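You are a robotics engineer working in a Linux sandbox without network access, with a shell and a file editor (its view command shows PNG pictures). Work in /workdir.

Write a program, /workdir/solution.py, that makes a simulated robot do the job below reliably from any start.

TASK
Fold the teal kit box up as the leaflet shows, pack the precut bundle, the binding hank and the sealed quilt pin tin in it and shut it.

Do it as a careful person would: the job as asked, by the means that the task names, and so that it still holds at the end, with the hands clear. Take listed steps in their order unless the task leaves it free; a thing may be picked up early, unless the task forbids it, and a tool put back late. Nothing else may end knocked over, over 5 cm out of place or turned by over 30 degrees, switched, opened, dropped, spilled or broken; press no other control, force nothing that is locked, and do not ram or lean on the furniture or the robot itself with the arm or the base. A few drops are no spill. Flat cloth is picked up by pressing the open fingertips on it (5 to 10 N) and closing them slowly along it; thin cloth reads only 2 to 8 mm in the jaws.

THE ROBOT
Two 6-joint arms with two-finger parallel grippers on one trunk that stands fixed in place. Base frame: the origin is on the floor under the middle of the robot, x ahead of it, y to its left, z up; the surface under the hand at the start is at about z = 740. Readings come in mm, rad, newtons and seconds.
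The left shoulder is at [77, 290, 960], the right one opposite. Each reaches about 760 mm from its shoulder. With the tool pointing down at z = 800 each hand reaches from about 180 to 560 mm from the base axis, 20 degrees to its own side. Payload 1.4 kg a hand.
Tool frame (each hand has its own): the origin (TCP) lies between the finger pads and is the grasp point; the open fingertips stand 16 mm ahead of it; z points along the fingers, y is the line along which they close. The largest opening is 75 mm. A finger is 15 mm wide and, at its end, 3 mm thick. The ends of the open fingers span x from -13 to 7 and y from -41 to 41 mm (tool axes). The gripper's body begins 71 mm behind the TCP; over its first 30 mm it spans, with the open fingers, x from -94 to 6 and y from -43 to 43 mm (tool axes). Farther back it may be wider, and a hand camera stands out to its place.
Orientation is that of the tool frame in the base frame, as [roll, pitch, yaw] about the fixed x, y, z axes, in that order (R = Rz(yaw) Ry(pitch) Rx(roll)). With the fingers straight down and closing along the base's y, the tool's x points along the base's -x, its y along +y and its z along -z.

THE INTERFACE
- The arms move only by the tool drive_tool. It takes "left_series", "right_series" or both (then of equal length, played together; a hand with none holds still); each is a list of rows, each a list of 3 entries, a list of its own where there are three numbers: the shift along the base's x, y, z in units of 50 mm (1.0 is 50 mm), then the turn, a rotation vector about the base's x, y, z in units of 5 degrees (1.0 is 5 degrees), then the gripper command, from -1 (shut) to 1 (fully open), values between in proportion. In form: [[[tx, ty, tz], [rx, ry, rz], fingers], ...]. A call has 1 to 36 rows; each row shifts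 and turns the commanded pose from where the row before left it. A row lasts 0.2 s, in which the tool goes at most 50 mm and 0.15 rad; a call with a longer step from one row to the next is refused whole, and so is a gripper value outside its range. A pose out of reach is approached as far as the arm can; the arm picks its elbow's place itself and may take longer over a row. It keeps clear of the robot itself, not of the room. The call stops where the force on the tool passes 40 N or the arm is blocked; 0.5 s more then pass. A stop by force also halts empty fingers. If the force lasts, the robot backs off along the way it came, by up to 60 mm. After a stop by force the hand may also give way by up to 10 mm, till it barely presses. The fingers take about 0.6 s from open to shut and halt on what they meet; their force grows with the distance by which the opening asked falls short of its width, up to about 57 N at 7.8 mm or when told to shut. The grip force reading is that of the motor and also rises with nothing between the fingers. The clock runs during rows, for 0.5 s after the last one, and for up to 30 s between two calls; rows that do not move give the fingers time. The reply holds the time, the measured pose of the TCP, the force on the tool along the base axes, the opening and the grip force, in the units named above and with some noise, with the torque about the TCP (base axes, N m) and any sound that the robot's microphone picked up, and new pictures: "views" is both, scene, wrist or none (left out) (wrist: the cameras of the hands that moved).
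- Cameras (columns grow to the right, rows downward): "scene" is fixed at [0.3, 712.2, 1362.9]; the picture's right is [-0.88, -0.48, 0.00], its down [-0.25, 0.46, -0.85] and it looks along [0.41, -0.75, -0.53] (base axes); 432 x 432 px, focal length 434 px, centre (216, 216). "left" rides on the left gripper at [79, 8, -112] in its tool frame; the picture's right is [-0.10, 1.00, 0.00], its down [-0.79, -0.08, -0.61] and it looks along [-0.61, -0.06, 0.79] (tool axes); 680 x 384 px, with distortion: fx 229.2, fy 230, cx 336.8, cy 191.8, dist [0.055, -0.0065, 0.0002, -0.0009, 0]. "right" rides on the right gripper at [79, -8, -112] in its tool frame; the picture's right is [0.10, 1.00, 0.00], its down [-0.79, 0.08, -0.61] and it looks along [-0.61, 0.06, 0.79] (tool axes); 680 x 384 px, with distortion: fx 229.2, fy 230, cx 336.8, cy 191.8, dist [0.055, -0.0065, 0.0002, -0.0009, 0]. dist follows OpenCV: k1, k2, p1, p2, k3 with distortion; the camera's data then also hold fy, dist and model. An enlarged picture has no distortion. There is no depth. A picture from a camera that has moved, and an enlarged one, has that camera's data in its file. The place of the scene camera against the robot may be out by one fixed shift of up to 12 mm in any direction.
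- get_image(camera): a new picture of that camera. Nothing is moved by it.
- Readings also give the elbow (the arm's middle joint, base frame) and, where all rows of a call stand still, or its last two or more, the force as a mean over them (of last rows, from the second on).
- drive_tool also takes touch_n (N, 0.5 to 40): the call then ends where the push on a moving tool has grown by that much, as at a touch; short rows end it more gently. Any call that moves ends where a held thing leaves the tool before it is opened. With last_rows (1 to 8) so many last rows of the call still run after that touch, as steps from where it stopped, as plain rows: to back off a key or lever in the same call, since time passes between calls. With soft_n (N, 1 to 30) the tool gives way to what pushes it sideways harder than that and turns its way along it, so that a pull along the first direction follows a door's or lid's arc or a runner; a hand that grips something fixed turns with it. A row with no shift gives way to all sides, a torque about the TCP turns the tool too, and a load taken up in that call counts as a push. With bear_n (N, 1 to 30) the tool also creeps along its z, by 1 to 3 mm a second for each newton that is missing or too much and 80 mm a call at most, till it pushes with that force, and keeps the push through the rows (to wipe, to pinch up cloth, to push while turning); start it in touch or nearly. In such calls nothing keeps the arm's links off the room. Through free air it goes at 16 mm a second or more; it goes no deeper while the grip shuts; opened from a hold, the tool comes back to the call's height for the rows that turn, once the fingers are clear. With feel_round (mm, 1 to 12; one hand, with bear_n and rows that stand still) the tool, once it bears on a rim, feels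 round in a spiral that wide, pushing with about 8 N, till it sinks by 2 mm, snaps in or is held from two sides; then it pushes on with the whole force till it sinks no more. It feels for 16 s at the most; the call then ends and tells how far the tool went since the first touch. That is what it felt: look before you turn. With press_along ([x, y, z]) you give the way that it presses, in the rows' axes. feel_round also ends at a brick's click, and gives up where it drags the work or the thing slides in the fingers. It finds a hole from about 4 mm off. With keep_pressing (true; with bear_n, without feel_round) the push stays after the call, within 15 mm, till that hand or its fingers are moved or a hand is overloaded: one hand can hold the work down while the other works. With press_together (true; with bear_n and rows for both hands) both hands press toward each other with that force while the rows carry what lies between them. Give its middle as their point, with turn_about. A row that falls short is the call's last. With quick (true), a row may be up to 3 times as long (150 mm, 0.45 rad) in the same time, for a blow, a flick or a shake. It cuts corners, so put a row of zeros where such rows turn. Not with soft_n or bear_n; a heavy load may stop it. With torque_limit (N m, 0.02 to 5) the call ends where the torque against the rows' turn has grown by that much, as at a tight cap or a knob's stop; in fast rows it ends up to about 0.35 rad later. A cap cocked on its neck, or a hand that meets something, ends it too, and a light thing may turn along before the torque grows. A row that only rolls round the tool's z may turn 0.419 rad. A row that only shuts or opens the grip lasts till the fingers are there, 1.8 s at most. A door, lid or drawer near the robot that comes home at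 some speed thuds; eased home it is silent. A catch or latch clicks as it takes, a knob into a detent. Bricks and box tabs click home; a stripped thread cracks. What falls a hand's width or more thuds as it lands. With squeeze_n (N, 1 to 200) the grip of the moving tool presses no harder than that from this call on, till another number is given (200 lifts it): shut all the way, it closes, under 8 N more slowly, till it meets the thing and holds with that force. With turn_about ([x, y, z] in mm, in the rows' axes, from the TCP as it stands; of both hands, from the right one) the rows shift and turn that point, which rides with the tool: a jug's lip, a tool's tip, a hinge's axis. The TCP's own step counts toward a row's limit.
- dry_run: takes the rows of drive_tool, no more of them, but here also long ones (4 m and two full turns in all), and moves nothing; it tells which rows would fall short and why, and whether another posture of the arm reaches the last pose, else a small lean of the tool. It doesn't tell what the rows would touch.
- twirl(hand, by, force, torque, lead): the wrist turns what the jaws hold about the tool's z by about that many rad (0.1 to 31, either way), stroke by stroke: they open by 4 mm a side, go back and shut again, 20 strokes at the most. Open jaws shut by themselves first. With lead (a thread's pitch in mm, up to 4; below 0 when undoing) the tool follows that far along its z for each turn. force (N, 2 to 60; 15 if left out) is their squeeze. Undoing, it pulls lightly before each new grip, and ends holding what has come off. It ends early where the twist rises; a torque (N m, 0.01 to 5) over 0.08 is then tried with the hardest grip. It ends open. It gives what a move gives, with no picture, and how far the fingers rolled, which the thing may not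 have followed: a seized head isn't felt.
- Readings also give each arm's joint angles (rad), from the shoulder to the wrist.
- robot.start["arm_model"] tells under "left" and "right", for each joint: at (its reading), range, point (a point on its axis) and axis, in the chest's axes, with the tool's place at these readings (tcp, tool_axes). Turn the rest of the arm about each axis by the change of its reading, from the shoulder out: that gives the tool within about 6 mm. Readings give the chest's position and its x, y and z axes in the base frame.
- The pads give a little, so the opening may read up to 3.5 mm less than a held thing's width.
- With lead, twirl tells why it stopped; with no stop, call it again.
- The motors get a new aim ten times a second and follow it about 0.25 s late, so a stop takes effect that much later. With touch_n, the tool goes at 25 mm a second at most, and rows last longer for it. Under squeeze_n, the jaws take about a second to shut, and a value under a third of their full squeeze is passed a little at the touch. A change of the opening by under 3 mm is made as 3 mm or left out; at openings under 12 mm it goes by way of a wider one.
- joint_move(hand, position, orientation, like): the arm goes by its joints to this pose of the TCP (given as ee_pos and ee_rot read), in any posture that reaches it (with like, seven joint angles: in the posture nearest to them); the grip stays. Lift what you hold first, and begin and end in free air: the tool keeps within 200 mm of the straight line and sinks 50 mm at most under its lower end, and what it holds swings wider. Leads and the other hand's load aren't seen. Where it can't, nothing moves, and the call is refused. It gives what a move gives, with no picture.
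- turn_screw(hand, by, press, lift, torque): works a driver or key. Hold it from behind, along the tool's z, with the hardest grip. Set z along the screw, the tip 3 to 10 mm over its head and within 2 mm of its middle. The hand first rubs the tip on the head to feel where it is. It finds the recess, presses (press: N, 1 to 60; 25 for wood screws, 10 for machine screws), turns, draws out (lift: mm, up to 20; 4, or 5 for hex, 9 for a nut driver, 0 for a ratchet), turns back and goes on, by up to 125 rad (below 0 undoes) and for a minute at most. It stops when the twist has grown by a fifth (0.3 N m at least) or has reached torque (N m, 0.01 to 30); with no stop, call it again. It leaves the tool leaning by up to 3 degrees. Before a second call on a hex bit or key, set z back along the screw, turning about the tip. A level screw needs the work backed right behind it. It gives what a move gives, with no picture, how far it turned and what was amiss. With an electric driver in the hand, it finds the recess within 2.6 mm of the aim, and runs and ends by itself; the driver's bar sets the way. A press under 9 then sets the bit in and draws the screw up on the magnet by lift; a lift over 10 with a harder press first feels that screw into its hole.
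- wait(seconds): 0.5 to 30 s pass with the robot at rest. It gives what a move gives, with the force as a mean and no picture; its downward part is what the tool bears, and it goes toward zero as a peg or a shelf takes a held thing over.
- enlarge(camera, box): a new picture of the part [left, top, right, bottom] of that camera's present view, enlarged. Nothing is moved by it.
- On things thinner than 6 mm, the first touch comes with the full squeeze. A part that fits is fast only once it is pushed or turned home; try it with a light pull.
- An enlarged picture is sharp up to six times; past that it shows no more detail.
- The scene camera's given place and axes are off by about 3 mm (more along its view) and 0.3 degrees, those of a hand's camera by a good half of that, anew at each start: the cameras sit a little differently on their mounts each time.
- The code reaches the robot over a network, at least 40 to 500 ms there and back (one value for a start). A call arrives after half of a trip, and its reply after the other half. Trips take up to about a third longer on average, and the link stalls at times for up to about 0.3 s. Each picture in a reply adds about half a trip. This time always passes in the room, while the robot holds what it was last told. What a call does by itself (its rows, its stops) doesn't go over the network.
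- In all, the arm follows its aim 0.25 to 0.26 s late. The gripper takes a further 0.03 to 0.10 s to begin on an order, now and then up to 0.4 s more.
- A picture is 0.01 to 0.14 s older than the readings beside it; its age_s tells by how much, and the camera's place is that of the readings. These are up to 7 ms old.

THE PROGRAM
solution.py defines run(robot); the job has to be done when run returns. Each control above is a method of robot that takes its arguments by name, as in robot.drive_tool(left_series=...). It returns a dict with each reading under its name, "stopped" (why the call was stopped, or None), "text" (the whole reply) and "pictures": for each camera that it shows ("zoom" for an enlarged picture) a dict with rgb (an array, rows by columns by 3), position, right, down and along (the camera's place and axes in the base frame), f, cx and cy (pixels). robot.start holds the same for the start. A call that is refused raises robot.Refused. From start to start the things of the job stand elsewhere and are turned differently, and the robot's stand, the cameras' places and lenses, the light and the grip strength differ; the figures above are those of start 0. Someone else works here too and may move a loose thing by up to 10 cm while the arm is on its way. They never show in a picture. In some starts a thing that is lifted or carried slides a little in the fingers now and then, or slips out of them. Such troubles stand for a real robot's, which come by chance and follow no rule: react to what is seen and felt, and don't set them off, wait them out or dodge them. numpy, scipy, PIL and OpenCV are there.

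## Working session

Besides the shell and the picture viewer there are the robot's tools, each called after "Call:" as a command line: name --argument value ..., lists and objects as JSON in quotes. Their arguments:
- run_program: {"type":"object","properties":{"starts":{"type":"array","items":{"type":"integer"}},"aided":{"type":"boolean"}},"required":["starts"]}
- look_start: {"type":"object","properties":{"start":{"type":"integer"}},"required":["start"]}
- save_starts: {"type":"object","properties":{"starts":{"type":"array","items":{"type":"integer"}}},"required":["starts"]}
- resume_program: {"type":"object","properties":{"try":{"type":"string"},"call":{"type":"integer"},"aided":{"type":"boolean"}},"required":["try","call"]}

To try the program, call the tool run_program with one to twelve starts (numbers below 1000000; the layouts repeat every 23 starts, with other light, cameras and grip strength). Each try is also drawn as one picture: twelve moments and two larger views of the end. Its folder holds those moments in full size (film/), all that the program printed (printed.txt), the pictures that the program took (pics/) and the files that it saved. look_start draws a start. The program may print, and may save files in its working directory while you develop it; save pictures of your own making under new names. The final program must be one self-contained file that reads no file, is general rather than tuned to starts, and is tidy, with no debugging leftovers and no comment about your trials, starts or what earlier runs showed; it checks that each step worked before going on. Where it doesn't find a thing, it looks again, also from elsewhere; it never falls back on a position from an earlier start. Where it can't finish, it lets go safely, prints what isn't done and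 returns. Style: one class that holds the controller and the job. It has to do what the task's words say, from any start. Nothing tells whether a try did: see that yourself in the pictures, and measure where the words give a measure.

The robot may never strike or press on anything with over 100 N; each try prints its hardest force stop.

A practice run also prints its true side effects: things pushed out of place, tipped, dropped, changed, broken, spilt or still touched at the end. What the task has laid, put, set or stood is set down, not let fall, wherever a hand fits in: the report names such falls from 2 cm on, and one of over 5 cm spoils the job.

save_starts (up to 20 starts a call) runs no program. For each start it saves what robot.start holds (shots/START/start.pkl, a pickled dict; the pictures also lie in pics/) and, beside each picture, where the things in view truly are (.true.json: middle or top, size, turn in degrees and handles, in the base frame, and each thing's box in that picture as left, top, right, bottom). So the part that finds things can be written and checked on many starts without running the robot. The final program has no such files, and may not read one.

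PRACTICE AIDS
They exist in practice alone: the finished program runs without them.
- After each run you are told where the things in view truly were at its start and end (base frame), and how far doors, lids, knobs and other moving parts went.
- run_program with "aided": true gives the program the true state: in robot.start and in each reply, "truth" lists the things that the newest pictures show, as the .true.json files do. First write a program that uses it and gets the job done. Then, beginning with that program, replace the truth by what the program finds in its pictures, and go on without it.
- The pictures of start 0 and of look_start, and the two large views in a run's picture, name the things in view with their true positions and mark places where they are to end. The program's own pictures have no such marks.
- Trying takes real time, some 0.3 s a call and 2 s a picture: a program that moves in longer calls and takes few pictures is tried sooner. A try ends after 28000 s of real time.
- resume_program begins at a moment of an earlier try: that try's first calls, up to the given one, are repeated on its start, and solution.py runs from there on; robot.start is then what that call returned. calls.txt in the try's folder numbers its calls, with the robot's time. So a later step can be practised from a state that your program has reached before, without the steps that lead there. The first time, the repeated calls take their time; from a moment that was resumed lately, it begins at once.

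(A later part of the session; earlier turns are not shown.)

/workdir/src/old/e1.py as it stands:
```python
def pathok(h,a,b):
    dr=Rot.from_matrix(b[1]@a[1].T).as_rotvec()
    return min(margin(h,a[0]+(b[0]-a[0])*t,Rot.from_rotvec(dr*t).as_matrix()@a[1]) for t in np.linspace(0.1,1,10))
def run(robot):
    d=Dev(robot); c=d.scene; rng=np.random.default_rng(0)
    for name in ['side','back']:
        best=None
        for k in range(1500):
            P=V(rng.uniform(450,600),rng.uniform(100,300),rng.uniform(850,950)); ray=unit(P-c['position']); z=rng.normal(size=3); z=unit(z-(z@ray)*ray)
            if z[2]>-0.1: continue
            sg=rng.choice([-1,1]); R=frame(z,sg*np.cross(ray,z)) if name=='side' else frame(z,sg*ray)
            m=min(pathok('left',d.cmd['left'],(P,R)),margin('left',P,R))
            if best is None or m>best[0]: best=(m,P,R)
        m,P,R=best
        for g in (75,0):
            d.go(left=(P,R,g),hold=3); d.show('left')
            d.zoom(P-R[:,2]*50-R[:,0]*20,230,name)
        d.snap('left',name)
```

```bash
cd /workdir && cat src/c_see.py src/dev.py mk.sh dry.py
```

```text
    # ---------------------------------------------------------------- seeing the card

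    def mount(self, hand):
        """The place and axes of a hand's camera from its fingertips, as the robot gives them."""
        picture = (self.robot.start.get('pictures') or {}).get(hand) or self.call('get_image', camera=hand)['pictures'][hand]
        tool = Rotation.from_euler('xyz', self.reading[hand + '_ee_rot']).as_matrix()
        axes = np.column_stack([picture[key] for key in ('right', 'down', 'along')])
        return (np.array(picture['position']) - self.reading[hand + '_ee_pos']) @ tool - TIP, tool.T @ axes

    def camera_pose(self, hand, q, bias=None):
        bias = self.bias[hand] if bias is None else bias
        tip, tool = self.forward(hand, q, bias)
        return tip + tool @ (self.mounts[hand][0] + bias[10:13]), tool @ spin(bias[13:]) @ self.mounts[hand][1]

    def see(self, *cameras):
        views = []
        for camera in cameras:
            for _ in range(4):
                before = [self.joints(hand) for hand in SIDE if hand == camera]
                picture = self.call('get_image', camera=camera)['pictures'][camera]
                if not before or np.abs(self.joints(camera) - before[0]).max() < 0.0025:
                    break
                self.call('wait', seconds=0.5)
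            views.append(self.view(camera, picture))
        return views

    def view(self, camera, picture):
        """A picture without distortion, with how teal each pixel is and which ones the arms hide."""
        rgb, focal, centre = picture['rgb'], picture['f'], vec(picture['cx'], picture['cy']) - 0.5
        hidden = np.zeros(rgb.shape[:2], np.uint8)
        if picture.get('dist') is not None:
            ideal = np.array([[focal, 0, centre[0]], [0, focal, centre[1]], [0, 0, 1]])
            lens = ideal + np.diag([0, picture['fy'] - focal, 0])
            rgb, inside = (cv2.undistort(image, lens, np.array(picture['dist'], float), None, ideal) for image in (rgb, hidden + 9))
            hidden = cv2.dilate((inside < 9).astype(np.uint8), np.ones((5, 5)))
        if camera in SIDE:
            place, axes = self.camera_pose(camera, self.joints(camera))
        else:
            place, axes = np.array(picture['position']), np.column_stack([picture[key] for key in ('right', 'down', 'along')])
        red, green, blue = np.moveaxis(cv2.GaussianBlur(rgb.astype(np.float32), (0, 0), 0.6), -1, 0)
        teal = (np.minimum(green, 1.15 * blue) - red) / (green + 25)
        view = View(camera, rgb, teal, hidden, place, axes, focal, centre)
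        hidden[self.arms_in(view, {hand: self.joints(hand) for hand in SIDE}) & (teal < 0.2)] = 1
        return view

    def arms_in(self, view, postures):
        arms = np.zeros(view.teal.shape, np.uint8)
        for hand, q in postures.items():
            centres, radii = self.spheres(hand, q[None], self.gap[hand])
            for pixel, depth, radius in zip(*project(view, centres[0]), radii + (6 if hand == view.camera else 14)):
                if depth > 1.3 * radius and np.abs(pixel).max() < 3000:
                    cv2.circle(arms, tuple(pixel.astype(int).tolist()), int(view.focal * radius / depth), 1, -1)
        return arms > 0

    def placed_panels(self, box, folds):
        """Rotations and shifts, stacked, that take the flat panels to their places in the base frame."""
        origin, frame = self.box_frame(box)
        axes, shifts = map(np.array, zip(*self.panel_frames(folds).values()))
        return frame @ axes, origin + shifts @ frame.T

    @staticmethod
    def faces_seen(view, axes, shifts):
        """For each panel the height in the flat blank of the face that is turned to the camera."""
        return 3.0 * (np.einsum('ij,ij->i', view.place - shifts, axes[..., 2]) > 1.5)

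    def silhouette(self, view, axes, shifts, scale=1):
        mask = np.zeros([size // scale for size in view.teal.shape], np.uint8)
        for panel, turned, shift, face in zip(PANELS.values(), axes, shifts, self.faces_seen(view, axes, shifts)):
            corners = panel.outline @ turned[:, :2].T + shift + face * turned[:, 2]
            depth = (corners - view.place) @ view.axes[:, 2] - 15
            if depth.min() < 0:
                cut = [[a] * bool(da > 0) + [a + (b - a) * da / (da - db)] * bool(da * db < 0)
                       for a, b, da, db in zip(corners, np.roll(corners, -1, 0), depth, np.roll(depth, -1) + 1e-9)]
                corners = np.array(sum(cut, []))
            if len(corners):
                pixels = (project(view, corners)[0] + 0.5) / scale - 0.5
                cv2.fillPoly(mask, [np.round(pixels * 8).astype(np.int32)], 1, shift=3)
        return mask

    def match_rim(self, view, axes, shifts, span):
        """Finds the teal's edge within span pixels of the model's silhouette.

        Gives the panel and flat point of each match, its pixel and the edge's normal there.
        """
        panel = RIM[:, 0].astype(int)
        flat = np.column_stack([RIM[:, 1:3], self.faces_seen(view, axes, shifts)[panel]])
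        steps = flat, flat + RIM[:, [4, 3, 3]] * (-1, 1, 0), flat + RIM[:, [3, 4, 4]] * (1, 1, 0)
        (pixel, depth), (ahead, _), (beyond, _) = (
            project(view, np.einsum('nij,nj->ni', axes[panel], points) + shifts[panel]) for points in steps)
        normal = (ahead - pixel)[:, ::-1] * (1, -1)
        normal *= (np.sign(((beyond - pixel) * normal).sum(1)) / (np.linalg.norm(normal, axis=1) + 1e-9))[:, None]

        def across(image, offsets, outside=0):
            return sample(image, pixel[:, None] + normal[:, None] * offsets[:, None], outside)

        covered = across(self.silhouette(view, axes, shifts), vec(2, 3.5, 5)).any(1)
        offsets = np.arange(-span - 1, span + 1.1, 0.25)
        profile = across(view.teal, offsets, np.nan)
        drop = np.nan_to_num(profile[:, :-8] - profile[:, 8:]) * (across(view.hidden, offsets[4:-4], 1) == 0)
        best = np.argmax(drop * np.exp(-0.5 * (offsets[4:-4] / span) ** 2), 1)
        good = (depth > 30) & ~covered & (drop[np.arange(len(best)), best] > 0.11) & (across(view.hidden, vec(-2, 2), 1) == 0).all(1)
        return panel[good], flat[good], (pixel + normal * offsets[4:-4][best, None])[good], normal[good]

    def fit(self, views, doubts, box_doubt=(8, 8, 3), camera_doubt=2.5, spans=(12, 7, 4, 3)):
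        """Fits the box's pose, the creases named in doubts and the cameras' poses to the teal's edges.

        Doubts are in mm and degrees. Gives the pose, the creases, the views as corrected and the misfits.
        """
        camera_doubts = np.repeat([camera_doubt, camera_doubt / 300], 3)
        scale = np.concatenate([box_doubt, list(doubts.values())] + [camera_doubts] * len(views))
        first = 3 + len(doubts)

        def unpack(x):
            x = x * scale
            return (self.box + x[:3], {name: self.fold[name] + change for name, change in zip(doubts, x[3:])},
                    [nudged(view, change) for view, change in zip(views, x[first:].reshape(-1, 6))])

        def misfits(x):
            box, folds, cameras = unpack(x)
            axes, shifts = self.placed_panels(box, folds)
            return np.concatenate([
                ((project(view, np.einsum('nij,nj->ni', axes[panel], flat) + shifts[panel])[0] - pixel) * normal).sum(1)
                for view, (panel, flat, pixel, normal) in zip(cameras, matches)])

        x = np.zeros(len(scale))
        for span in spans:
            box, folds, cameras = unpack(x)
            matches = [self.match_rim(view, *self.placed_panels(box, folds), span) for view in cameras]
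            here = misfits(x)
            slopes = np.column_stack([(misfits(x + 1e-3 * step) - here) / 1e-3 for step in np.eye(len(x))])
            change = np.zeros(len(x))
            for width in span * vec(1, 0.5, 0.25, 0.17, 0.17):
                weighted = slopes.T / (1 + ((here + slopes @ change) / width) ** 2) / (0.5 * span) ** 2
                change = -np.linalg.solve(weighted @ slopes + np.eye(len(x)), weighted @ here + x)
            x = x + change
        spread = np.sqrt(np.diag(np.linalg.inv(weighted @ slopes + np.eye(len(x))))) * scale
        return *unpack(x), misfits(x), spread

    @staticmethod
    def evidence(view):
        """For each pixel: 1 where it shows the card, -1 where it does not and 0 where that is unknown."""
        return np.clip((view.teal - 0.17) / 0.06, -1, 1) * (view.hidden == 0)

    def search(self, views, doubts, box_doubt):
        """Tries out poses and creases, one at a time, for the silhouette that covers the teal best."""
        shrunk = [cv2.resize(self.evidence(view), None, fx=0.25, fy=0.25, interpolation=cv2.INTER_AREA) for view in views]
        start, scale = np.r_[self.box, [self.fold[name] for name in doubts]], np.r_[box_doubt, list(doubts.values())]

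        def cover(x):
            placed = self.placed_panels(x[:3], dict(zip(doubts, x[3:])))
            return sum((self.silhouette(view, *placed, 4) * image).sum() for view, image in zip(views, shrunk)) \
                - 2 * (((x - start) / scale) ** 2).sum()

        x = start
        for share in (3, 2, 1, 0.5):
            for step in np.diag(scale)[np.argsort(-np.r_[0, 0, 0, scale[3:]], kind='stable')]:
                count = 1 + 2 * int(max(3, share * step.sum() / 4))
                x = max((x + t * step for t in np.linspace(-share, share, count)), key=cover)
        self.box = x[:3]
        self.fold.update(zip(doubts, x[3:]))

    def find_blank(self, views):
        """Slides and turns the flat blank's shape over the teal as it lies on the table."""
        cell, half = 5, 60
        grid = np.stack(np.meshgrid(np.arange(-30, 1000, cell), np.arange(-650, 650, cell), TABLE + 3.0), -1)[:, :, 0]
        teal = 0
        for view in views:
            pixel, depth = project(view, grid)
            teal = teal + sample(self.evidence(view), pixel) * (depth > 30)
        found = []
        for yaw in range(-180, 180, 4):
            shape = np.zeros((2 * half + 1,) * 2, np.float32)
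            for panel in PANELS.values():
                cv2.fillPoly(shape, [np.round(panel.outline @ turn(2, np.radians(yaw))[:2, :2].T / cell + half).astype(np.int32)], 1)
            _, score, _, (column, row) = cv2.minMaxLoc(cv2.matchTemplate(teal.astype(np.float32), shape, cv2.TM_CCORR))
            found.append((score / shape.sum(), *grid[row + half, column + half, :2], yaw))
        if max(found)[0] < 0.3:
            raise Setback('the blank is not to be seen')
        self.box = np.array(max(found)[1:])

    def survey_poses(self, hand, count):
        """Postures of an arm, as unlike as may be, in which its camera sees the blank from near by."""
        middle, options = self.aim(vec(0, 50, 0), DOWN).tip, []
        for _ in range(4000):
            tip = self.random.uniform((280, -100, 815), (590, 240, 890)) * (1, SIDE[hand], 1)
            axes = turn(2, self.random.uniform(-1.3, 1.3)) @ self.natural(hand, tip, *self.random.uniform((0, -100), (58, 100)))
            sight = unit(middle - tip - axes @ self.mounts[hand][0])
            if sight @ axes @ self.mounts[hand][1] @ unit((0, -0.2, 1)) > 0.88 and sight[2] < -0.55:
                q = self.inverse(hand, tip, axes)
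                if self.joint_room(q) > 0.12 and self.clearances(hand, q[None], 0).min() > 35:
                    options.append(q)
        poses = sorted(options, key=lambda q: self.camera_pose(hand, q)[1][2, 2])[:1]
        while 0 < len(poses) < count:
            poses.append(max(options, key=lambda q: min(np.linalg.norm((q - p) * (3, 3, 3, 1.5, 1.5, 1)) for p in poses)))
        return poses[:1] + sorted(poses[1:], key=lambda q: q[5])

    def calibrate(self):
        """Learns how each arm's true pose differs from its readings, from pictures of the flat blank."""
        guess, sightings = self.box.copy(), {hand: [] for hand in SIDE}
        scale = np.r_[7, 7, 1, BIAS_DOUBT, BIAS_DOUBT]

        def misfits(x):
            origin, frame = self.box_frame(guess + x[:3] * scale[:3])
            rows = [np.zeros((0, 6))]
            for hand, bias in zip(SIDE, (x * scale)[3:].reshape(2, -1)):
                if sightings[hand]:
                    q, places, axes = map(np.array, zip(*sightings[hand]))
                    place, turned = self.camera_pose(hand, q, bias)
                    swing = twist(frame @ axes, turned)
                    rows.append(np.hstack([origin + places @ frame.T - place + np.cross(swing, 150 * turned[..., 2]), 200 * swing]))
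            return np.concatenate(rows)

        x = np.zeros(len(scale))
        for hand in SIDE:
            for q in self.survey_poses(hand, 11):
                self.travel(hand, Aim(*self.forward(hand, q), 0.0, np.zeros(3)))
                views = self.see(hand)
                self.search(views, {}, (15, 15, 4))
                _, _, (view,), errors, spread = self.fit(views, {}, (0.01,) * 3, 25, (20, 14, 10, 7, 4, 3, 3))
                if (np.abs(errors) < 1).sum() > max(90, 0.75 * len(errors)):
                    sightings[hand].append((self.joints(hand), self.in_box(view.place), self.box_frame()[1].T @ view.axes))
                    x = least_squares(lambda x: np.r_[misfits(x).ravel(), x], x, loss='soft_l1', f_scale=1.5, max_nfev=8).x
                    self.bias = dict(zip(SIDE, (x * scale)[3:].reshape(2, -1)))
                self.box = guess + x[:3] * scale[:3]
            self.park(hand)
        errors = np.linalg.norm(misfits(x), axis=1)
        self.log('calibrated', [len(s) for s in sightings.values()], np.sort(errors), self.box, self.bias)
        if min(map(len, sightings.values())) < 6 or np.percentile(errors, 80) > 5:
            raise Setback('the pictures of the blank do not agree')

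    def viewpoints(self, hand, point, count):
        """Postures of an arm, picked at random, in which its camera has a point in view ahead of the fingers."""
        options = []
        for _ in range(150 * count):
            heading, dip, roll, far = self.random.uniform((-180, 42, -110, 230), (180, 88, 110, 400))
            sight = leaning(heading, 90 - dip, roll)
            axes = sight @ turn(1, np.radians(18))
            q = self.inverse(hand, point - far * sight[:, 2] - axes @ self.mounts[hand][0], axes)
            if self.joint_room(q) > 0.12 and self.clearances(hand, q[None], self.gap[hand]).min() > 50:
                options.append(q)
            if len(options) == count:
                break
        return options

    def take_stand(self, hand, doubts, box_doubt, earlier):
        """Moves a hand to where its picture will tell most about the box, beyond what earlier views tell."""
        placed = self.placed_panels(self.box, {})
        middles = [axes[:, :2] @ panel.outline.mean(0) + shift
                   for (name, panel), axes, shift in zip(PANELS.items(), *placed) if name == 'base' or name in doubts]

        def imagined(q):
            view = View(hand, None, np.zeros((340, 620)), None, *self.camera_pose(hand, q), 229, vec(310, 170))
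            return view._replace(teal=self.silhouette(view, *placed).astype(np.float32),
                                 hidden=self.arms_in(view, self.target | {hand: q}).astype(np.uint8))

        def cost(q):
            spread = self.fit(earlier + [imagined(q)], doubts, box_doubt, 1.5, (4,))[-1]
            return np.log(spread ** 2 + 1).sum() + np.linalg.norm((q - self.target[hand]) * LEVER) / 800

        for q in sorted(self.viewpoints(hand, np.mean(middles, 0), 24), key=cost)[:3]:
            with suppress(Setback):
                self.travel(hand, Aim(*self.forward(hand, q), self.gap[hand], np.zeros(3)))
                return [imagined(q)]
        return []

    def inspect(self, *hands, box=(8, 8, 4), doubts=None):
        """Looks at the box with free hands, from well chosen places."""
        earlier = []
        for hand in hands:
            earlier += self.take_stand(hand, doubts or {}, box, earlier)
        return self.look(*hands, box=box, doubts=doubts)

    def look(self, *cameras, box=(6, 6, 2), doubts=None):
        """Brings the pose of the box and its creases up to date; doubts says how far off they may be."""
        views, doubts = self.see(*cameras), doubts or {}
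        self.search(views, {name: doubt for name, doubt in doubts.items() if doubt > 4}, box)
        self.box, folds, views, errors, spread = self.fit(views, doubts, box, 1.5, (8, 5, 3, 3))
        self.fold.update(folds)
        self.log('  seen', len(errors), (np.abs(errors) < 1).mean().round(2), spread[:3 + len(doubts)])
        return views


import pickle, base64, time
from PIL import Image
np.set_printoptions(precision=1, suppress=True, linewidth=200)
TRUE={'front wall':'front','back wall':'back','lid':'lid','tuck flap':'tuck'}
for s_ in SIDE:
    for a_,b_ in (('front ear','front ear'),('back ear','back ear'),('outer wall','outer'),('wall top','top'),('inner wall','inner'),('lid wing','wing')): TRUE[f'{s_} {a_}']=f'{s_} {b_}'
class Dev(KitBoxPacker):
    def __init__(s,robot):
        s.calls=0; s.n=0; s.T={}; s.tfold={}; s.tbox=None; s.scene_cam=None
        if STATE:
            s.robot=robot; s.reading=robot.start; s.__dict__.update(pickle.loads(base64.b64decode(STATE)))
        else:
            KitBoxPacker.__init__(s,robot); s.tfold=dict(s.fold); s.scene_cam={k:v for k,v in robot.start['pictures']['scene'].items() if k!='rgb'}
        s.take(robot.start)
    def log(s,*a): print(*a)
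    def take(s,r):
        if r.get('truth') and r.get('pictures'): s.fresh={TRUE.get(t['name'].replace('teal kit box ','')) for t in r['truth']}|getattr(s,'fresh',set())
        elif not r.get('pictures'): s.fresh=set()
        for t in r.get('truth') or []:
            n=t['name'].replace('teal kit box ',''); s.T[n]=t
            if n in TRUE: s.tfold[TRUE[n]]=t['now']
            if n=='teal kit box': s.tbox=vec(*t['centre'][:2],t['yaw'])
    def call(s,tool,**a):
        r=KitBoxPacker.call(s,tool,**a); s.calls+=1; s.take(r)
        extra=[l for l in r['text'].split('\n') if l and not l.startswith(('left_','right_','left joints','right joints','chest','clock','truth','stops so far'))]
        if extra and tool=='drive_tool': print('  >>',extra)
        if 'click' in r['text'].lower(): print('  CLICK')
        for cam,p in (r.get('pictures') or {}).items():
            s.n+=1; Image.fromarray(p['rgb']).save(f'p{s.n:03d}_{cam}.png')
            pickle.dump({'pic':p,'cam':cam,'q':{h:s.joints(h) for h in SIDE},'reading':{k:v for k,v in s.reading.items() if k not in('pictures','truth')},'bias':dict(s.bias),'lead':{h:v.copy() for h,v in s.lead.items()},'mounts':s.mounts,'gap':dict(s.gap),'box':s.box,'fold':dict(s.fold),'tbox':s.tbox,'tfold':dict(s.tfold),'T':dict(s.T),'seen':[t['name'] for t in r.get('truth') or []]},open(f'p{s.n:03d}_{cam}.pkl','wb'))
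        return r
    def mark(s,name):
        st={k:v for k,v in s.__dict__.items() if k not in('robot','reading')}
        open(f'state_{name}.txt','w').write(base64.b64encode(pickle.dumps(st)).decode()); print('MARK',name,s.calls,'t=%.0f'%s.reading['clock'])
    def show(s,h,tag=''):
        a=s.aimed(h); B=s.box_frame()[1]; print(f"{tag} {h[0]} p={s.in_box(s.tip(h))} err={(s.tip(h)-a.tip)@B} F={a.force@B} w={s.reading[h+'_gripper_width']}")
    def trace(s,h,a,extra,off):
        B=s.box_frame()[1]; o=OTHER[h]
        if TRACE: print('   ',s.in_box(a.tip).round(),'e',(s.tip(h)-a.tip)@B,'F%.1f+%.1f'%(np.linalg.norm(a.force),extra),(off@B).round(),s.in_box(s.tip(o)).round())
    def angles(s,tag=''):
        print(tag,s.tbox,s.T['teal kit box'].get('tilt') or '',' '.join(f"{abbr(n)}={v:.0f}{'' if n in s.fresh else '?'}" for n,v in s.tfold.items() if abs(v-SHOWN.get(n,0))>.7)); SHOWN.update({n:v for n,v in s.tfold.items() if abs(v-SHOWN.get(n,0))>.7})
    def zoom(s,p=(0,20,50),size=380,tag=None):
        c=s.scene_cam; d=s.aim(vec(*p),DOWN).tip-c['position']; u=216+c['f']*vec(d@c['right'],d@c['down'])/(d@c['along']); k=int(size/2*c['f']/np.linalg.norm(d)); u=np.clip(u,k,432-k).astype(int)
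        s.call('enlarge',camera='scene',box=[int(u[0]-k),int(u[1]-k),int(u[0]+k),int(u[1]+k)])
        if tag: s.angles(tag)
class Aided(Dev):
    def look(s,*cams,**k):
        v=KitBoxPacker.look(s,*cams,**k); ds=k.get('doubts') or {}
        print('look',s.box,s.tbox is not None and s.box-s.tbox,' '.join(f"{abbr(n)}={s.fold[n]:.0f}/{s.tfold[n]:.0f}" for n in s.fold if n in ds or abs(s.fold[n]-s.tfold[n])>5))
        if CHEAT:
            for n in s.fold:
                if abs(s.fold[n]-s.tfold[n])>CHEAT and n in s.fresh: s.fold[n]=s.tfold[n]
        return v
    def inspect(s,*hands,**k):
        if not ORACLE: return KitBoxPacker.inspect(s,*hands,**k)
        if getattr(s,'DRY',0): return
        for h in hands: s.take_stand(h,k.get('doubts') or {},(5,5,3),[]); s.call('get_image',camera=h)
        s.call('get_image',camera='scene'); s.fold.update(s.tfold); s.box=s.tbox+(5,-1,0); s.angles('oracle')
    def note(s,tag,hand=None):
        if hand: s.show(hand,tag)
        if ZOOM: s.zoom(tag='   ' if hand else tag)
def abbr(n): return ''.join(w[0] for w in n.split()) if ' ' in n else n
SHOWN={}; ORACLE=True; ZOOM=True; CHEAT=0; TRACE=True
#!/bin/bash
# mk.sh exp.py [statefile]
cd /workdir
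{ cat src/[a-d]_*.py; if [ -n "$2" ]; then echo "STATE='$(cat $2)'"; else echo "STATE=None"; fi; cat src/dev.py $1; } > solution.py && python3 -m py_compile solution.py
# runs solution.py without physics: checks reach and routes
import sys,pickle,os,numpy as np
os.makedirs('/workdir/tmp/dry',exist_ok=True); os.chdir('/workdir/tmp/dry')
G={'__name__':'x'}; exec(compile(open('/workdir/solution.py').read(),'solution.py','exec'),G); A=G['Aided']; K=G['KitBoxPacker']
V='-v' in sys.argv
def play(s,paths,free=False,**o):
    for h,p in paths.items():
        Q=np.array([x[0] for x in p]); room=min(s.joint_room(q) for q in Q); C=s.clearances(h,Q,max(x[1] for x in p)); C[:,1,s.spheres(h,Q[:1],0)[1]<30]=99; c=C.min((0,2)).round()
        s.target[h],s.gap[h],s.force[h]=p[-1]; s.command[h]=p[-1][0]
        if V or room<.08 or c[1:].min()<0: print('   ',sys._getframe(2).f_code.co_name,sys._getframe(2).f_lineno,h,len(p),s.in_box(s.tip(h)).round(),'room %.2f'%room,c)
A.play=play; A.joints=lambda s,h:s.target[h] if hasattr(s,'target') and h in s.target else np.delete(np.array(s.reading[h+'_joint angles'],float),2)
A.look=lambda s,*a,**k:[]; A.note=lambda s,*a,**k:None; A.call=lambda s,*a,**k:s.reading; A.show=lambda *a:None; A.trace=lambda *a:None; A.angles=lambda *a:None; A.zoom=lambda *a,**k:None; A.mark=lambda s,n:print('mark',n); A.take=lambda *a:None; A.DRY=True
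class R: start=pickle.load(open('/workdir/shots/19/start.pkl','rb'))
G['run'](R()); print('dry ok')
```

```bash
cd /workdir && cat src/d_fold.py src/d_shut.py src/e1.py; cat tmp/plan.py; cat tmp/off.py
```

```text
    # ---------------------------------------------------------------- handling the card

    def hold(self, hand, point, axes, gap=0.0, force=14.0, brace=(0, 0)):
        """Pins the blank to the table with the fingertips, pushing partly along the fingers to spare the wrist."""
        push = force * (0.25 * axes[:, 2] * (1, 1, 0) - UP) + vec(*brace, 0)
        self.travel(hand, self.aim(vec(*point, 22), axes, gap))
        self.move(40, **{hand: [self.aim(vec(*point, 5), axes, gap), self.aim(vec(*point, 3), axes, gap, -4 * UP),
                                self.aim(vec(*point, 3), axes, gap, push)]})

    def drag(self, shift, swing, reach=95):
        """One stroke of both hands on the flat blank; it follows by about half of the fingers' way."""
        ways = {}
        for hand, s in SIDE.items():
            ways[hand] = []
            for t in np.linspace(0, 1, 4 + int(abs(swing) / 10)):
                arm = turn(2, np.radians((t - 0.5) * swing)) @ vec(0, s * reach, 0)
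                tip = vec(*(self.box[:2] + (t - 0.2) * shift), TABLE + 3) + arm
                ways[hand].append(Aim(tip, self.natural(hand, tip, 28), 0.0, -7 * UP))
        for hand, way in ways.items():
            self.travel(hand, way[0]._replace(tip=way[0].tip + 22 * UP, force=np.zeros(3)))
        self.move(50, **{hand: [self.aimed(hand, -20 * UP), way[0]] for hand, way in ways.items()})
        self.move(70, **{hand: [b._replace(force=b.force + 2.5 * unit(b.tip - a.tip)) for a, b in zip(way, way[1:])]
                         for hand, way in ways.items()})
        self.move(**{hand: [self.aimed(hand, self.tip(hand) - self.aimed(hand).tip + up * UP, force=np.zeros(3))
                            for up in (0, 45)] for hand in ways})

    def slide_blank(self, goal):
        for _ in range(16):
            shift, swing = goal[:2] - self.box[:2], wrap(goal[2] - self.box[2])
            way = np.linalg.norm(shift)
            if way < 12 and abs(swing) < 4:
                return
            shift, swing = shift * min(1, 50 / way), np.clip(swing, -32, 32)
            self.drag(shift * (1.25 + 4 / max(way, 8)), swing * (1.5 + 6 / max(abs(swing), 3)))
            self.box = self.box + (*shift, swing)
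            self.look('left', 'right', box=(12, 12, 6))
        raise Setback('the blank does not slide into place')

    def crease_force(self, name, angle, lever):
        """The force that holds a crease at an angle: card springs back by two fifths of its bend."""
        length = np.ptp(PANELS[name].outline @ PANELS[name].axis)
        return max(0.3, CREASE_STIFFNESS * length * min(angle - self.fold[name], 6.6 + 0.4 * angle) / lever)

    def lift_edge(self, hand, name, point, folds, squeeze):
        """Curls a short flap up by the friction of one finger on its end, far enough to set its crease."""
        outward, point, gap = vec(np.sign(point[0]), 0, 0), vec(*point, 0), 55.0
        start = self.on_panel(name, point)[0]
        axes = turn(1, np.arcsin((start[2] + 8) / gap) * outward[0]) @ leaning(90, 3)
        edge = start * (1, 1, 0) - axes[:, 1] * np.sign(axes[:, 1] @ outward) * gap / 2
        self.travel(hand, self.aim(edge + 9 * outward + (30 + start[2]) * UP, axes, gap))
        self.move(40, free=True, **{hand: self.aim(edge + 9 * outward + 5 * UP, axes, gap)})
        self.move(20, **{hand: self.aim(edge + 8 * outward, axes, gap, -2.5 * UP)})
        self.move(15, **{hand: [self.aim(edge, axes, gap, -2 * UP - 3.3 * outward)] * 2})
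        self.show(hand, 'in')
        way = []
        for t in np.linspace(0, 1, 9):
            now = {key: self.fold[key] + t * (angle - self.fold[key]) for key, angle in folds.items()}
            place, normal = self.on_panel(name, point, now)
            along = self.on_panel(name, point - outward, now)[0] - place
            push = min(squeeze, 2.8 + 10 * t) * along + self.crease_force(name, now[name], 55) * normal
            way.append(self.aim(edge + place - start, axes, gap, push))
        for leg in (way[:3],way[3:6],way[6:]):
            self.move(25, **{hand: leg})
            self.show(hand, 'up'); self.call('get_image', camera=hand); self.angles()
        self.move(60, **{hand: way[-2:2:-2]})
        self.withdraw(hand, 18 * outward + 15 * UP)

    def arc(self, name, table, angles, inward=0.0, side='left'):
        """Aims that push a panel round its crease with shut fingers.

        The table's rows give, by angle: the place along the crease, the radius and the tool's heading, lean and roll
        (as for the left half of the box).
        """
        panel, table, way = PANELS[name], np.array(table, float), []
        parent, shift = self.panel_frames()[panel.parent]
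        hinge, axis = vec(*panel.hinge, 1.5), vec(*panel.axis, 0)
        for angle in angles:
            _, along, radius, *tool = (np.interp(angle, table[:, 0], column) for column in table.T)
            outward, normal = np.array([np.cross(UP, axis), UP]) @ spin(axis * np.radians(angle)).T
            force = self.crease_force(name, angle, radius) * (normal - inward * outward)
            place, axes = sided(side, along * np.abs(axis), leaning(*tool))
            way.append(self.aim(shift + parent @ (hinge + place + radius * outward), axes, 0.0, parent @ force))
        return way

    def get_under(self, hand, first, offset):
        """Slides the shut fingers along the table from an offset in the box frame to the first aim of a stroke."""
        offset, first = self.box_frame()[1] @ offset, first._replace(force=np.zeros(3))
        self.travel(hand, first._replace(tip=first.tip + 1.5 * offset + 25 * UP))
        self.move(50, free=True, **{hand: first._replace(tip=first.tip + offset + 2 * UP)})
        self.settle(hand)
        self.move(40, **{hand: first._replace(force=-unit(offset))})

    def go_back(self, hand, way):
        self.move(100, **{hand: [aim._replace(force=np.zeros(3)) for aim in way[::-1]]})

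    # ---------------------------------------------------------------- the folds

    def raise_lid(self):
        self.hold('right', (-20, 5), leaning(95, 28), 70, 15)
        for _ in range(5):
            if self.on_panel('left wing', vec(-135, 190, 0))[0][2] > 9:
                break
            self.lift_edge('left', 'tuck', (-45, 283), (0, 1), {'back': 18, 'lid': 33, 'tuck': 3}, (-1, 0), 24,
                           3.0 if self.fold['lid'] < 2 else 1.8)
            self.inspect('left', doubts={'back': 2, 'lid': 6, 'tuck': 2}, box=(3, 3, 2))

    def start_front_wall(self):
        self.withdraw('right', (0, 0, 20))
        self.hold('right', (-20, -78), leaning(95, 28), 70, 15)
        table = (125, -104, 236, -12, 60, 90), (179.5, -106, 238, 0, 60, 90)
        way = [aim._replace(force=0.7 * UP) for aim in self.arc('front', table, np.linspace(179.5, 131, 8))]
        self.get_under('left', way[0], (-42, 8, 0))
        self.move(70, left=way[1:])
        self.note('tilted', 'left')
        self.go_back('left', way[1:])
        self.withdraw('left', (-60, 20, 0))
        self.withdraw('right', (0, 0, 20))
        self.fold['front'] = 12
        self.inspect('left', 'right', doubts={'front': 8, 'back': 5, 'lid': 5, 'left wing': 5})

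    def start_back_wall(self):
        self.hold('right', (-20, 5), leaning(95, 28), 70, 15)
        table = (1, -106, 120, 0, 60, 90), (90, -98, 136, -18, 60, 90)
        way = self.arc('back', table, np.linspace(1, 86, 9), -0.2)
        self.get_under('left', way[0], (-42, 8, 0))
        self.push_along('left', way[1:], within=8)
        self.note('part', 'left')
        self.go_back('left', way[3:])
        self.withdraw('left', (-60, 20, 0))
        self.fold['back'] = 32
        self.inspect('left', doubts={'back': 8, 'lid': 8, 'left wing': 8})
        self.withdraw('right', (0, 0, 20))

    def finish_back_wall(self, angle=172):
        self.hold('right', (-80, -27), leaning(92, 54, 89), force=9.5)
        self.look('left', box=(3, 3, 2))
        table = ((10, -84, 64, -20, 60, 90), (50, -76, 58, -25, 60, 90), (90, -70, 52, -25, 52, 90),
                 (120, -62, 52, -35, 36, 88), (150, -55, 52, -45, 20, 85))
        way = self.arc('back', table, np.linspace(self.fold['back'] - 14, angle - 5, 15), 0.1)
        self.get_under('left', way[0], (-50, 25, 0))
        self.push_along('left', way[1:-2])
        self.push_along('left', [aim._replace(force=1.5 * aim.force) for aim in way[-2:]], most=10)
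        self.note('over', 'left')
        self.go_back('left', way[4:])
        self.withdraw('left', (-50, 30, 20))
        self.fold.update({'back': 92, 'lid': -4, 'left back ear': -35, 'right back ear': -35})
        self.inspect('left', doubts={'back': 12, 'lid': 8, 'left wing': 8, 'left back ear': 12, 'right back ear': 12})
        self.withdraw('right', (0, 0, 20))

    def fold_front_wall(self, angle=155):
        self.park('right')
        self.hold('left', (-28, 14), leaning(13, 28, -15), force=22, brace=(0, -2.5))
        self.inspect('right', doubts={'front': 8}, box=(3, 3, 2))
        table = (0, 28, 48, 85, 59, -72), (150, 28, 50, 103, 59, -90)
        way = self.arc('front', table, np.linspace(3, angle - 5, 13), 0.1)
        self.get_under('right', way[0], (-3, -24, 0))
        self.note('under', 'right')
        self.push_along('right', way[1:])
        self.note('over', 'right')
        self.go_back('right', way[4:])
        self.withdraw('right', (0, -30, 20))
        self.fold.update({'front': 84, 'left front ear': -9, 'right front ear': -9})
        self.inspect('right', doubts={'front': 30})
        self.withdraw('left', (0, 0, 20))

    def front_grip(self, hand, angle=None, force=0.0):
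        """The aim of a hand that pinches the front wall on its own side."""
        angle = self.fold['front'] if angle is None else angle
        point = self.on_panel('front', vec(-50, -91, 1.5), {'front': angle})[0]
        return self.aim(*sided(hand, point, turn(0, np.radians(90 - angle)) @ leaning(0, 38)), 0.0,
                        force * vec(0.15 * SIDE[hand], 0, -1))

    def take_box(self, hand):
        self.approach(hand, self.front_grip(hand)._replace(gap=34.0), 45)
        width = self.grip(hand, 0.0)
        self.log('width', width)

    def let_go_box(self, hand):
        self.move(40, **{hand: self.front_grip(hand)})
        self.grip(hand, 26.0)
        self.back_out(hand, 50)

    def shift_box(self, hand, goal):
        """Slides the box to a pose by its front wall."""
        start, way = self.box.copy(), []
        change = vec(*(goal[:2] - start[:2]), wrap(goal[2] - start[2]))
        for t in np.linspace(0, 1, 3 + int(abs(change[2]) / 12)):
            self.box = start + t * change
            aim = self.front_grip(hand)
            way.append(aim._replace(tip=aim.tip + 2 * UP))
        self.move(70, **{hand: way + [self.front_grip(hand)]})

    def tip_box(self, hand, degrees):
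        """The aim at which a hand that pinches the front wall has tipped the box toward its own side."""
        pivot = self.aim(vec(-(98 if self.fold[f'{hand} inner'] > 45 else 219) * SIDE[hand], 0, 0), DOWN).tip
        swing, level = spin(self.box_frame()[1][:, 1] * -np.radians(degrees) * SIDE[hand]), self.front_grip(hand)
        return level._replace(tip=pivot + swing @ (level.tip - pivot), axes=swing @ level.axes, force=0.4 * UP)

    def fold_ear(self, side, wall, angle=170):
        name = f'{side} {wall} ear'
        table = {'back': ((-72, 88, 62, 20, 49, 55), (-25, 88, 43, 18, 48, 75), (150, 88, 43, 38, 54, 103)),
                 'front': ((-35, -88, 43, 25, 48, 8), (150, -88, 43, 1, 50, 8))}[wall]
        way = self.arc(name, table, np.linspace(self.fold[name] - {'back': 32, 'front': 24}[wall], angle - 6, 13), 0.1, side)
        self.approach(side, way[0])
        self.push_along(side, way[1:], most=4)
        self.note('over', side)
        self.go_back(side, way[6:])
        self.back_out(side)
        self.fold[name] = 88

    def right_back_wall(self, side):
        table = (40, -84, 42, 6, 59, 90), (90, -84, 42, 0, 59, 90)
        way = self.arc('back', table, np.linspace(self.fold['back'] - 28, 86, 4), 0.1, side)
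        self.approach(side, way[0], 45)
        self.push_along(side, [aim._replace(force=1.5 * unit(aim.force)) for aim in way[1:]], most=1.5)
        self.note('upright', side)
        self.go_back(side, way[1:])
        self.back_out(side, 45)
        self.note('free', side)

    def rolling(self, side, rows):
        """Aims for rolling a side wall; a row has the leading fingertip's place, the tool's tilt and pitch, the gap and the force."""
        way = []
        for x, y, z, tilt, pitch, gap, fx, fz in rows:
            tilted = turn(1, -np.radians(tilt))
            point, axes = sided(side, vec(x, y, z) - tilted[:, 0] * gap / 2, tilted @ leaning(90, pitch))
            way.append(self.aim(point, axes, gap, (fx * SIDE[side], 0, fz)))
        return way

    def raise_side(self, side):
        holder, way = OTHER[side], self.rolling(side, (
            (-202, 3, 6, 50, 30, 0, 0.1, 0.3), (-203, 3, 25, 50, 30, 0, 0.2, 1), (-194, 3, 50, 50, 30, 0, 0.5, 1),
            (-174, 3, 74, 50, 30, 20, 0.9, 0.8), (-149, 3, 92, 50, 32, 50, 1.2, 0.6), (-124, 3, 101, 50, 34, 72, 1.5, 0.3),
            (-102, 3, 103, 50, 36, 72, 1.8, 0)))
        self.move(40, **{holder: self.tip_box(holder, 7)})
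        self.get_under(side, way[0], (-30 * SIDE[side], 0, 0))
        self.move(40, **{holder: [self.front_grip(holder), self.front_grip(holder, 86, 15)]})
        self.note('down', side)
        self.push_along(side, way[1:], most=2, within=4)
        self.move(40, **{holder: self.front_grip(holder, 90, 15)})
        self.note('up', side)
        self.mark('up')

    def roll_side(self, side):
        self.push_along(side, self.rolling(side, (
            (-89, 3, 104, 50, 40, 72, 2.5, -0.5), (-77, 3, 101, 50, 40, 72, 2.5, -1.2), (-66, 3, 94, 50, 40, 72, 2.5, -2.5),
            (-55, 6, 79, 42, 41, 63, 1.5, -3), (-50, 10, 62, 30, 43, 59, 1, -3.5))), most=3, within=4)
        for aim in self.rolling(side, (
                (-53, 14, 44, 18, 45, 51, 1, -3.5), (-61, 17, 29, 5, 47, 42, 1, -2.5), (-72, 18, 20, -5, 48, 31, 0.5, -0.5))):
            with suppress(Setback):
                self.move(40, **{side: aim})
        self.note('low', side)
        self.mark('low')
        for squeeze in (30, 35, 40, 40):
            with suppress(Setback):
                self.move(15, squeeze_n=squeeze, **{side: self.rolling(side, [(-93, 18, 24, 2, 48, 0, 0, 2.5)] * 2)})
            width = self.grip(side, 0.0, squeeze)
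            self.note('pinch', side)
            self.log('width', width, self.grip(side, 0.0, 5), self.reading[side + '_grip_force'])
            if width < 11:
                break
        self.mark('pinch')
        self.press_side(side)

    def press_side(self, side):
        for depth, force in ((18, 6), (12, 12), (8, 18), (6, 24)):
            aim, = self.rolling(side, [(-94.5, 18, depth, 0, 48, 0, 0, 0)])
            with suppress(Setback):
                self.move(20, **{side: aim._replace(gap=self.gap[side], force=force * self.box_frame()[1] @ (0, 0.3, -1))})
            self.note('press %s' % self.reading[side + '_contact_force'], side)
        self.move(40, **{side: self.aimed(side, self.tip(side) - self.aimed(side).tip, force=np.zeros(3))})
        self.grip(side, 34.0)
        self.back_out(side, 65)

    # ---------------------------------------------------------------- shutting the box

    def at_lid(self, side, x, up, ahead, lean, gap, force=(0, 0, 0)):
        """An aim that straddles the lid from one side, given by the front finger's place as for the left side."""
        axes, shift = self.panel_frames()['lid']
        point, tool = sided(side, vec(x, 117.2 + up, 1.5 + ahead - gap / 2), leaning(0, lean))
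        return self.aim(axes @ point + shift, axes @ turn(0, -np.pi / 2) @ tool, gap, axes @ (vec(SIDE[side], 1, 1) * force))

    def take_lid(self, side):
        self.approach(side, self.at_lid(side, -72, 55, 27, 68, 50), 75)
        self.move(40, squeeze_n=35, **{side: self.at_lid(side, -72, 55, 0, 68, 0)})
        self.log('width', self.grip(side, 0.0, 35))

    def let_go_lid(self, side, gap=40):
        self.move(**{side: self.aimed(side, self.tip(side) - self.aimed(side).tip, force=np.zeros(3))})
        self.grip(side, gap)
        self.back_out(side, 75)

    def crimp(self, side, way, pinch):
        """Sweeps a flap over with the front finger and then pinches it flat against the lid."""
        self.approach(side, way[0], 30)
        self.push_along(side, way[1:], most=3, within=4, braced=True)
        self.note('swept', side)
        self.move(30, squeeze_n=20, **{side: pinch, OTHER[side]: self.aimed(OTHER[side], force=np.zeros(3))})
        self.log('width', self.grip(side, 0.0, 20))
        self.note('flat', side)

    def fold_tuck(self, side):
        rows = ((152, -16, 66, 14, 0, 0.1), (152, 2, 66, 26, 0, 3), (148, 15, 64, 38, -1.3, 2.5), (137, 29, 61, 52, -3, 1.8),
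                (121, 36, 58, 62, -4.5, 0), (104, 35, 56, 62, -5, -2.2), (94, 30, 55, 52, -4.5, -4))
        self.crimp(side, [self.at_lid(side, 0, up, ahead, lean, gap, (0, *force)) for up, ahead, lean, gap, *force in rows],
                   self.at_lid(side, 0, 94, 1.5, 55, 0, (0, -1, 0)))

    def fold_wing(self, side):
        rows = ((-118, -16, 14, 0, 0.1), (-118, 2, 26, 0, 2.2), (-116, 14, 38, 0.8, 1.5), (-106, 27, 52, 2, 1.2),
                (-90, 35, 62, 3, 0), (-75, 36, 62, 3.2, -1.5), (-64, 31, 54, 3, -2.3))
        self.crimp(side, [self.at_lid(side, x, 50, ahead, 68, gap, (fx, 0, fz)) for x, ahead, gap, fx, fz in rows],
                   self.at_lid(side, -64, 50, 1.5, 68, 0, (0.8, 0, 0)))
def run(robot):
    global TRACE; TRACE=False
    d=Aided(robot); d.fold.update(d.tfold)
    d.take_box('right'); d.shift_box('right',vec(425,0,-90)); d.let_go_box('right'); d.park('right'); d.inspect('left',doubts={'lid':5}); d.mark('h')
    d.take_lid('left'); d.note('held','left')
    d.fold_tuck('right'); d.mark('tuck')
    d.move(40,right=d.at_lid('right',0,94,40,55,62)); d.move(60,right=d.at_lid('right',0,130,40,58,62)); d.back_out('right',60); d.fold['tuck']=100; d.note('free'); d.mark('t2')
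    d.fold_wing('right'); d.let_go_lid('left',50); d.mark('w1')
    d.fold_wing('left'); d.mark('w2')
    for h in SIDE:
        d.move(40,**{h:d.at_lid(h,-64,50,40,68,62)}); d.back_out(h,65)
    d.fold.update({'left wing':90,'right wing':90}); d.note('free'); d.park('right'); d.inspect('left',doubts={'lid':5,'tuck':10}); d.mark('i')
exec(open('/workdir/tmp/off.py').read())
from scipy.spatial import ConvexHull
_g=open('/workdir/src/geo.py').read(); exec(_g[_g.index('def boxv'):_g.index('_H={}')])
d=fresh(); _L={}
def hull(g):
    g=round(g/5)*5
    if g not in _L: _L[g]=np.concatenate([surf(v,6 if i in(0,2) else 14) for i,v in enumerate(pieces(g))])
    return _L[g]
EDG={n:(p.outline,np.array([unit(e)[::-1]*(1,-1) for e in np.roll(p.outline,-1,0)-p.outline])) for n,p in PANELS.items()}
for n,p in PANELS.items():
    H=ConvexHull(p.outline); EDG[n]=H.equations
_F={}
def frames(f):
    k=tuple(sorted(f.items()))
    if k not in _F: d.fold={n:0. for n in d.fold}; _F[k]=d.panel_frames(f)
    return _F[k]
def cardist(f,P,skip=()):
    out=[]
    for n,(R,t) in frames(f).items():
        if n in skip: out.append(np.full(len(P),999.)); continue
        Q=(P-t)@R; e=(Q[:,:2]@EDG[n][:,:2].T+EDG[n][:,2]).max(1); out.append(np.hypot(np.maximum(e,0),np.maximum(np.abs(Q[:,2]-1.5)-1.5,0)))
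    out=np.array(out); return out.min(0),out.argmin(0)
NAMES=list(PANELS)
def evalu(box,f,hands,skip=()):
    d.box=np.array(box,float); out=[]; qs={}
    for h,p,R,g in hands:
        a=d.aim(vec(*p),R,g); q=d.inverse(h,a.tip,a.axes); qs[h]=q
        H=hull(g); H=H[-H[:,2]>14]; P=H@R.T+p; c,w=cardist(f,P,skip); sc=np.maximum(1,60/-H[:,2]); i=(c*sc).argmin()
        r=dict(room=d.joint_room(q),card=(c*sc)[i]-1.0*(c<1).sum(),who=(NAMES[w[i]],H[i].round().tolist()),table=((P[:,2]-1)*sc).min(),arm=99)
        if q is not None:
            C,rad=d.spheres(h,q[None],g); k=rad>=35; c,w=cardist(f,d.in_box(C[0][k])); r['arm']=min((c-rad[k]).min(),d.clearances(h,q[None],g)[0,1][rad>=30].min()+8); _F.pop((),0)
        out.append(r)
    gap=99
    if len(hands)==2 and all(q is not None for q in qs.values()):
        (A,ra),(B,rb)=[d.spheres(h,qs[h][None],g) for h,p,R,g in hands]; gap=(np.linalg.norm(A[0][:,None]-B[0],axis=-1)-ra[:,None]-rb).min()
    return out,gap
def near(box): return [np.add(box,e) for e in((15,-12,5),(15,12,-5),(-15,0,0))]
def score(box,states,skip=()):
    v=[]
    for f,*hands in states:
        rs,gap=evalu(box,f,hands,skip); v.append((gap-22)/14)
        for r in rs: v+=[r['room']/.2,r['card']/12,r['table']/6,r['arm']/15]
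        for b in near(box):
            d.box=b
            for h,p,R,g in hands: a=d.aim(vec(*p),R,g); v.append(d.joint_room(d.inverse(h,a.tip,a.axes))/.15)
    v=np.array(v); return -np.log(np.exp(-4*np.clip(v,-30,2)).sum())/4
def rep(box,states,skip=()):
    for f,*hands in states:
        rs,gap=evalu(box,f,hands,skip); print(' | '.join(f"{h[0][0]} {np.round(h[1])} m={r['room']:.2f} c={r['card']:.0f} {r['who'][0]}{np.int_(r['who'][1])} t={min(99,r['table']):.0f} a={min(99,r['arm']):.0f}" for h,r in zip(hands,rs)),f'gap={gap:.0f}' if gap!=99 else '')
def search(fn,x0,sd,n=12,pop=24,seed=0,lo=None,hi=None):
    rng=np.random.default_rng(seed); m=np.array(x0,float); sd=np.array(sd,float); best=(fn(m),m)
    for i in range(n):
        X=m+sd*rng.standard_normal((pop,len(m))); X[0]=best[1]
        if lo is not None: X=np.clip(X,lo,hi)
        s=np.array([fn(x) for x in X]); k=np.argsort(-s)[:pop//4]
        if s[k[0]]>best[0]: best=(s[k[0]],X[k[0]])
        sd=.6*sd+.4*np.sqrt(((X[k]-m)**2).mean(0)); m=X[k].mean(0)
    return best
def best(box,make,starts,sd,skip=(),bonus=lambda x:0,**kw):
    R=[search(lambda x:score(box,make(x),skip)+bonus(x),x0,sd,**kw) for x0 in starts]
    for s,x in R: print('score %.2f'%s,np.round(x).astype(int).tolist())
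    x=max(R,key=lambda r:r[0])[1]; rep(box,make(x),skip); return x
def on(f,n,x,y,z=1.5): R,t=frames(f)[n]; return R@vec(x,y,z)+t
def lerp(a,b,t): return np.asarray(a,float)*(1-t)+np.asarray(b,float)*t
def draw(f,hands,az=-60,el=30,size=420,span=620):
    a,e=np.radians([az,el]); view=vec(np.cos(e)*np.cos(a),np.cos(e)*np.sin(a),np.sin(e)); rt=vec(-np.sin(a),np.cos(a),0); up=np.cross(view,rt); tri=[]
    def add(v,col):
        H=ConvexHull(v)
        for t,eq in zip(v[H.simplices],H.equations):
            if eq[:3]@view>0: tri.append((t,np.array(col)*(.45+.55*abs(eq[:3]@unit(view+vec(0,0,.8)+.5*rt)))))
    for n,(R,t) in frames(f).items(): add(np.array([[x,y,z] for x,y in PANELS[n].outline for z in(0,3)])@R.T+t,(40,190,190))
    for h,p,R,g in hands:
        for v in pieces(g): add(v@R.T+p,(230,120,90) if h=='left' else (130,130,240))
    img=np.full((size,size,3),235,np.uint8); Zb=np.full((size,size),-1e9); yy,xx=np.mgrid[:size,:size]
    for t,col in tri:
        t=t-vec(0,20,60); u=np.c_[t@rt,-t@up]*size/span+size/2; m=np.zeros((size,size),np.uint8); cv2.fillConvexPoly(m,np.round(u*16).astype('i4'),1,shift=4)
        try: c=np.linalg.solve(np.c_[u,np.ones(3)],t@view)
        except Exception: continue
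        k=m>0; z=np.clip(c[0]*xx[k]+c[1]*yy[k]+c[2],(t@view).min(),(t@view).max()); ok=z>Zb[k]; Zb[yy[k][ok],xx[k][ok]]=z[ok]; img[yy[k][ok],xx[k][ok]]=col
    return img
def strength(box,h,p,R,f=None):
    d.box=np.array(box,float); a=d.aim(vec(*p),R,0,(0.25*R[:,2]*(1,1,0)-UP) if f is None else f); q=d.inverse(h,a.tip,a.axes)
    if q is None: return 0
    return 1/(np.abs(d.jacobian(h,q)@a.force/JOINT_STIFFNESS)/(MOST_WIND-JOINT_LAG)).max()
import sys,glob,pickle,base64
src=''.join(open(f).read() for f in sorted(glob.glob('/workdir/src/[a-d]_*.py')))
exec(src)
np.set_printoptions(precision=1,suppress=True,linewidth=200)
class Fake:
    start=pickle.load(open('/workdir/shots/19/start.pkl','rb'))
def fresh(state=None):
    d=KitBoxPacker(Fake()); d.log=print
    if state: d.__dict__.update(pickle.loads(base64.b64decode(open(state).read())))
    return d
from PIL import Image
def load(d,f):
    D=pickle.load(open(f,'rb')); d.reading=D['reading']; d.__dict__.update({k:D[k] for k in ('bias','lead','mounts') if k in D and 'lead' in D}); return D,d.view('scene' if D['cam']=='zoom' else D['cam'],D['pic'])
def overlay(d,v,box,folds,k=1):
    im=cv2.resize(v.rgb,None,fx=k,fy=k); A,S=d.placed_panels(box,folds); h=cv2.resize(v.hidden,None,fx=k,fy=k)>0; im[h]=im[h]*.6+vec(60,0,60)
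    for p,a,s,z in zip(PANELS.values(),A,S,d.faces_seen(v,A,S)):
        u,dep=project(v,p.outline@a[:,:2].T+s+z*a[:,2])
        if dep.min()>15: cv2.polylines(im,[np.round(((u+.5)*k-.5)*8).astype('i4')],True,(255,255,0),1,cv2.LINE_AA,3)
    for u in d.match_rim(v,A,S,3)[2]: cv2.circle(im,tuple(np.round((u+.5)*k-.5).astype(int).tolist()),1,(255,0,0),-1)
    return im
def sheet(ims,cols=2,w=None):
    if w: ims=[cv2.resize(i,(w,i.shape[0]*w//i.shape[1]),interpolation=cv2.INTER_AREA) for i in ims]
    H=max(i.shape[0] for i in ims); ims=[np.pad(i,((0,H-i.shape[0]),(0,0),(0,0))) for i in ims]
    while len(ims)%cols: ims.append(ims[0]*0)
    Image.fromarray(np.vstack([np.hstack(ims[i:i+cols]) for i in range(0,len(ims),cols)])).save('/workdir/tmp/a.png')
```

```bash
cd /workdir && ls runs | tail -5 && ls runs/058_start19 | head -80 && tail -c 2500 runs/058_start19/printed.txt; ls start0 start0/pics; cat start0/pics/000_scene.true.json 2>/dev/null | head -c 3000
```

```text
054_start19
055_start19
056_start19
057_start19
058_start19
calls.txt
film
film.png
p101_left.pkl
p101_left.png
p102_scene.pkl
p102_scene.png
p103_zoom.pkl
p103_zoom.png
p104_zoom.pkl
p104_zoom.png
p105_zoom.pkl
p105_zoom.png
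p106_zoom.pkl
p106_zoom.png
p107_zoom.pkl
p107_zoom.png
p108_zoom.pkl
p108_zoom.png
p109_zoom.pkl
p109_zoom.png
p110_zoom.pkl
p110_zoom.png
p111_zoom.pkl
p111_zoom.png
p112_left.pkl
p112_left.png
p113_scene.pkl
p113_scene.png
pics
printed.txt
solution.py
state_h.txt
state_i.txt
state_t2.txt
state_tuck.txt
state_w1.txt
state_w2.txt
width 2.8
oracle [422.   2. -91.]  front=90 back=89 lid=-5 lfe=90 lbe=90? lw=13 lo=90 lt=80 li=99 rfe=90? rbe=90? ro=90? rt=88 ri=91?
MARK h 467 t=751
width 2.4
held l p=[-72.5  66.4 115.4] err=[-0.5  1.1  1. ] F=[0. 0. 0.] w=2.4
    [422.   3. -92.]  lw=4
resync right [  8.2  36.  -23.2  41.9 -20.1  -4.8]
swept r p=[  4.2  81.1 135.9] err=[ 4.8 25.7 -7.7] F=[-0.   0.4 -0.5] w=51.8
    [ 392.    8. -102.] 1 back=91 lid=-7 tuck=19 lw=14
width 0.0
flat r p=[  5.5  74.7 144.9] err=[ 5.5  6.9 -8.4] F=[-0.  -0.1 -1. ] w=0.0
    [410.   9. -99.] 1 lid=-5 lw=11
MARK tuck 492 t=790
free [422.   4. -95.] 1 tuck=20 lw=7
MARK t2 496 t=796
resync right [ 11.3 -19.2  10.7 -48.9 -28.4  21.5]
swept r p=[ 66.   68.5 111.9] err=[ 3.3 17.6  7.2] F=[-1.3  1.  -0.1] w=54.2
    [ 395.   15. -103.] 1 lid=-6 tuck=19 lw=16 rw=4
width 0.0
flat r p=[ 63.7  66.6 109. ] err=[-0.3  3.3 -0.6] F=[-0.8 -0.   0. ] w=0.0
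    [414.  10. -99.] 1 lid=-5 lw=12 rw=10
MARK w1 514 t=822
swept l p=[-62.7  63.1 109.7] err=[1.1 3.8 1.9] F=[ 0.5  0.4 -0. ] w=53.2
    [382.  -2. -90.]  lid=-3 lw=13 rw=1
width 7.3
flat l p=[-60.3  61.6 111.3] err=[ 3.7 -1.7  1.7] F=[ 0.8 -0.   0. ] w=7.3
    [382.  -2. -91.]  
MARK w2 528 t=839
free [369.  -1. -95.]  
oracle [369.  -1. -95.]  
MARK i 537 t=855
start0:
pics

start0/pics:
000_left.json
000_left.png
000_right.json
000_right.png
000_scene.json
000_scene.png
```

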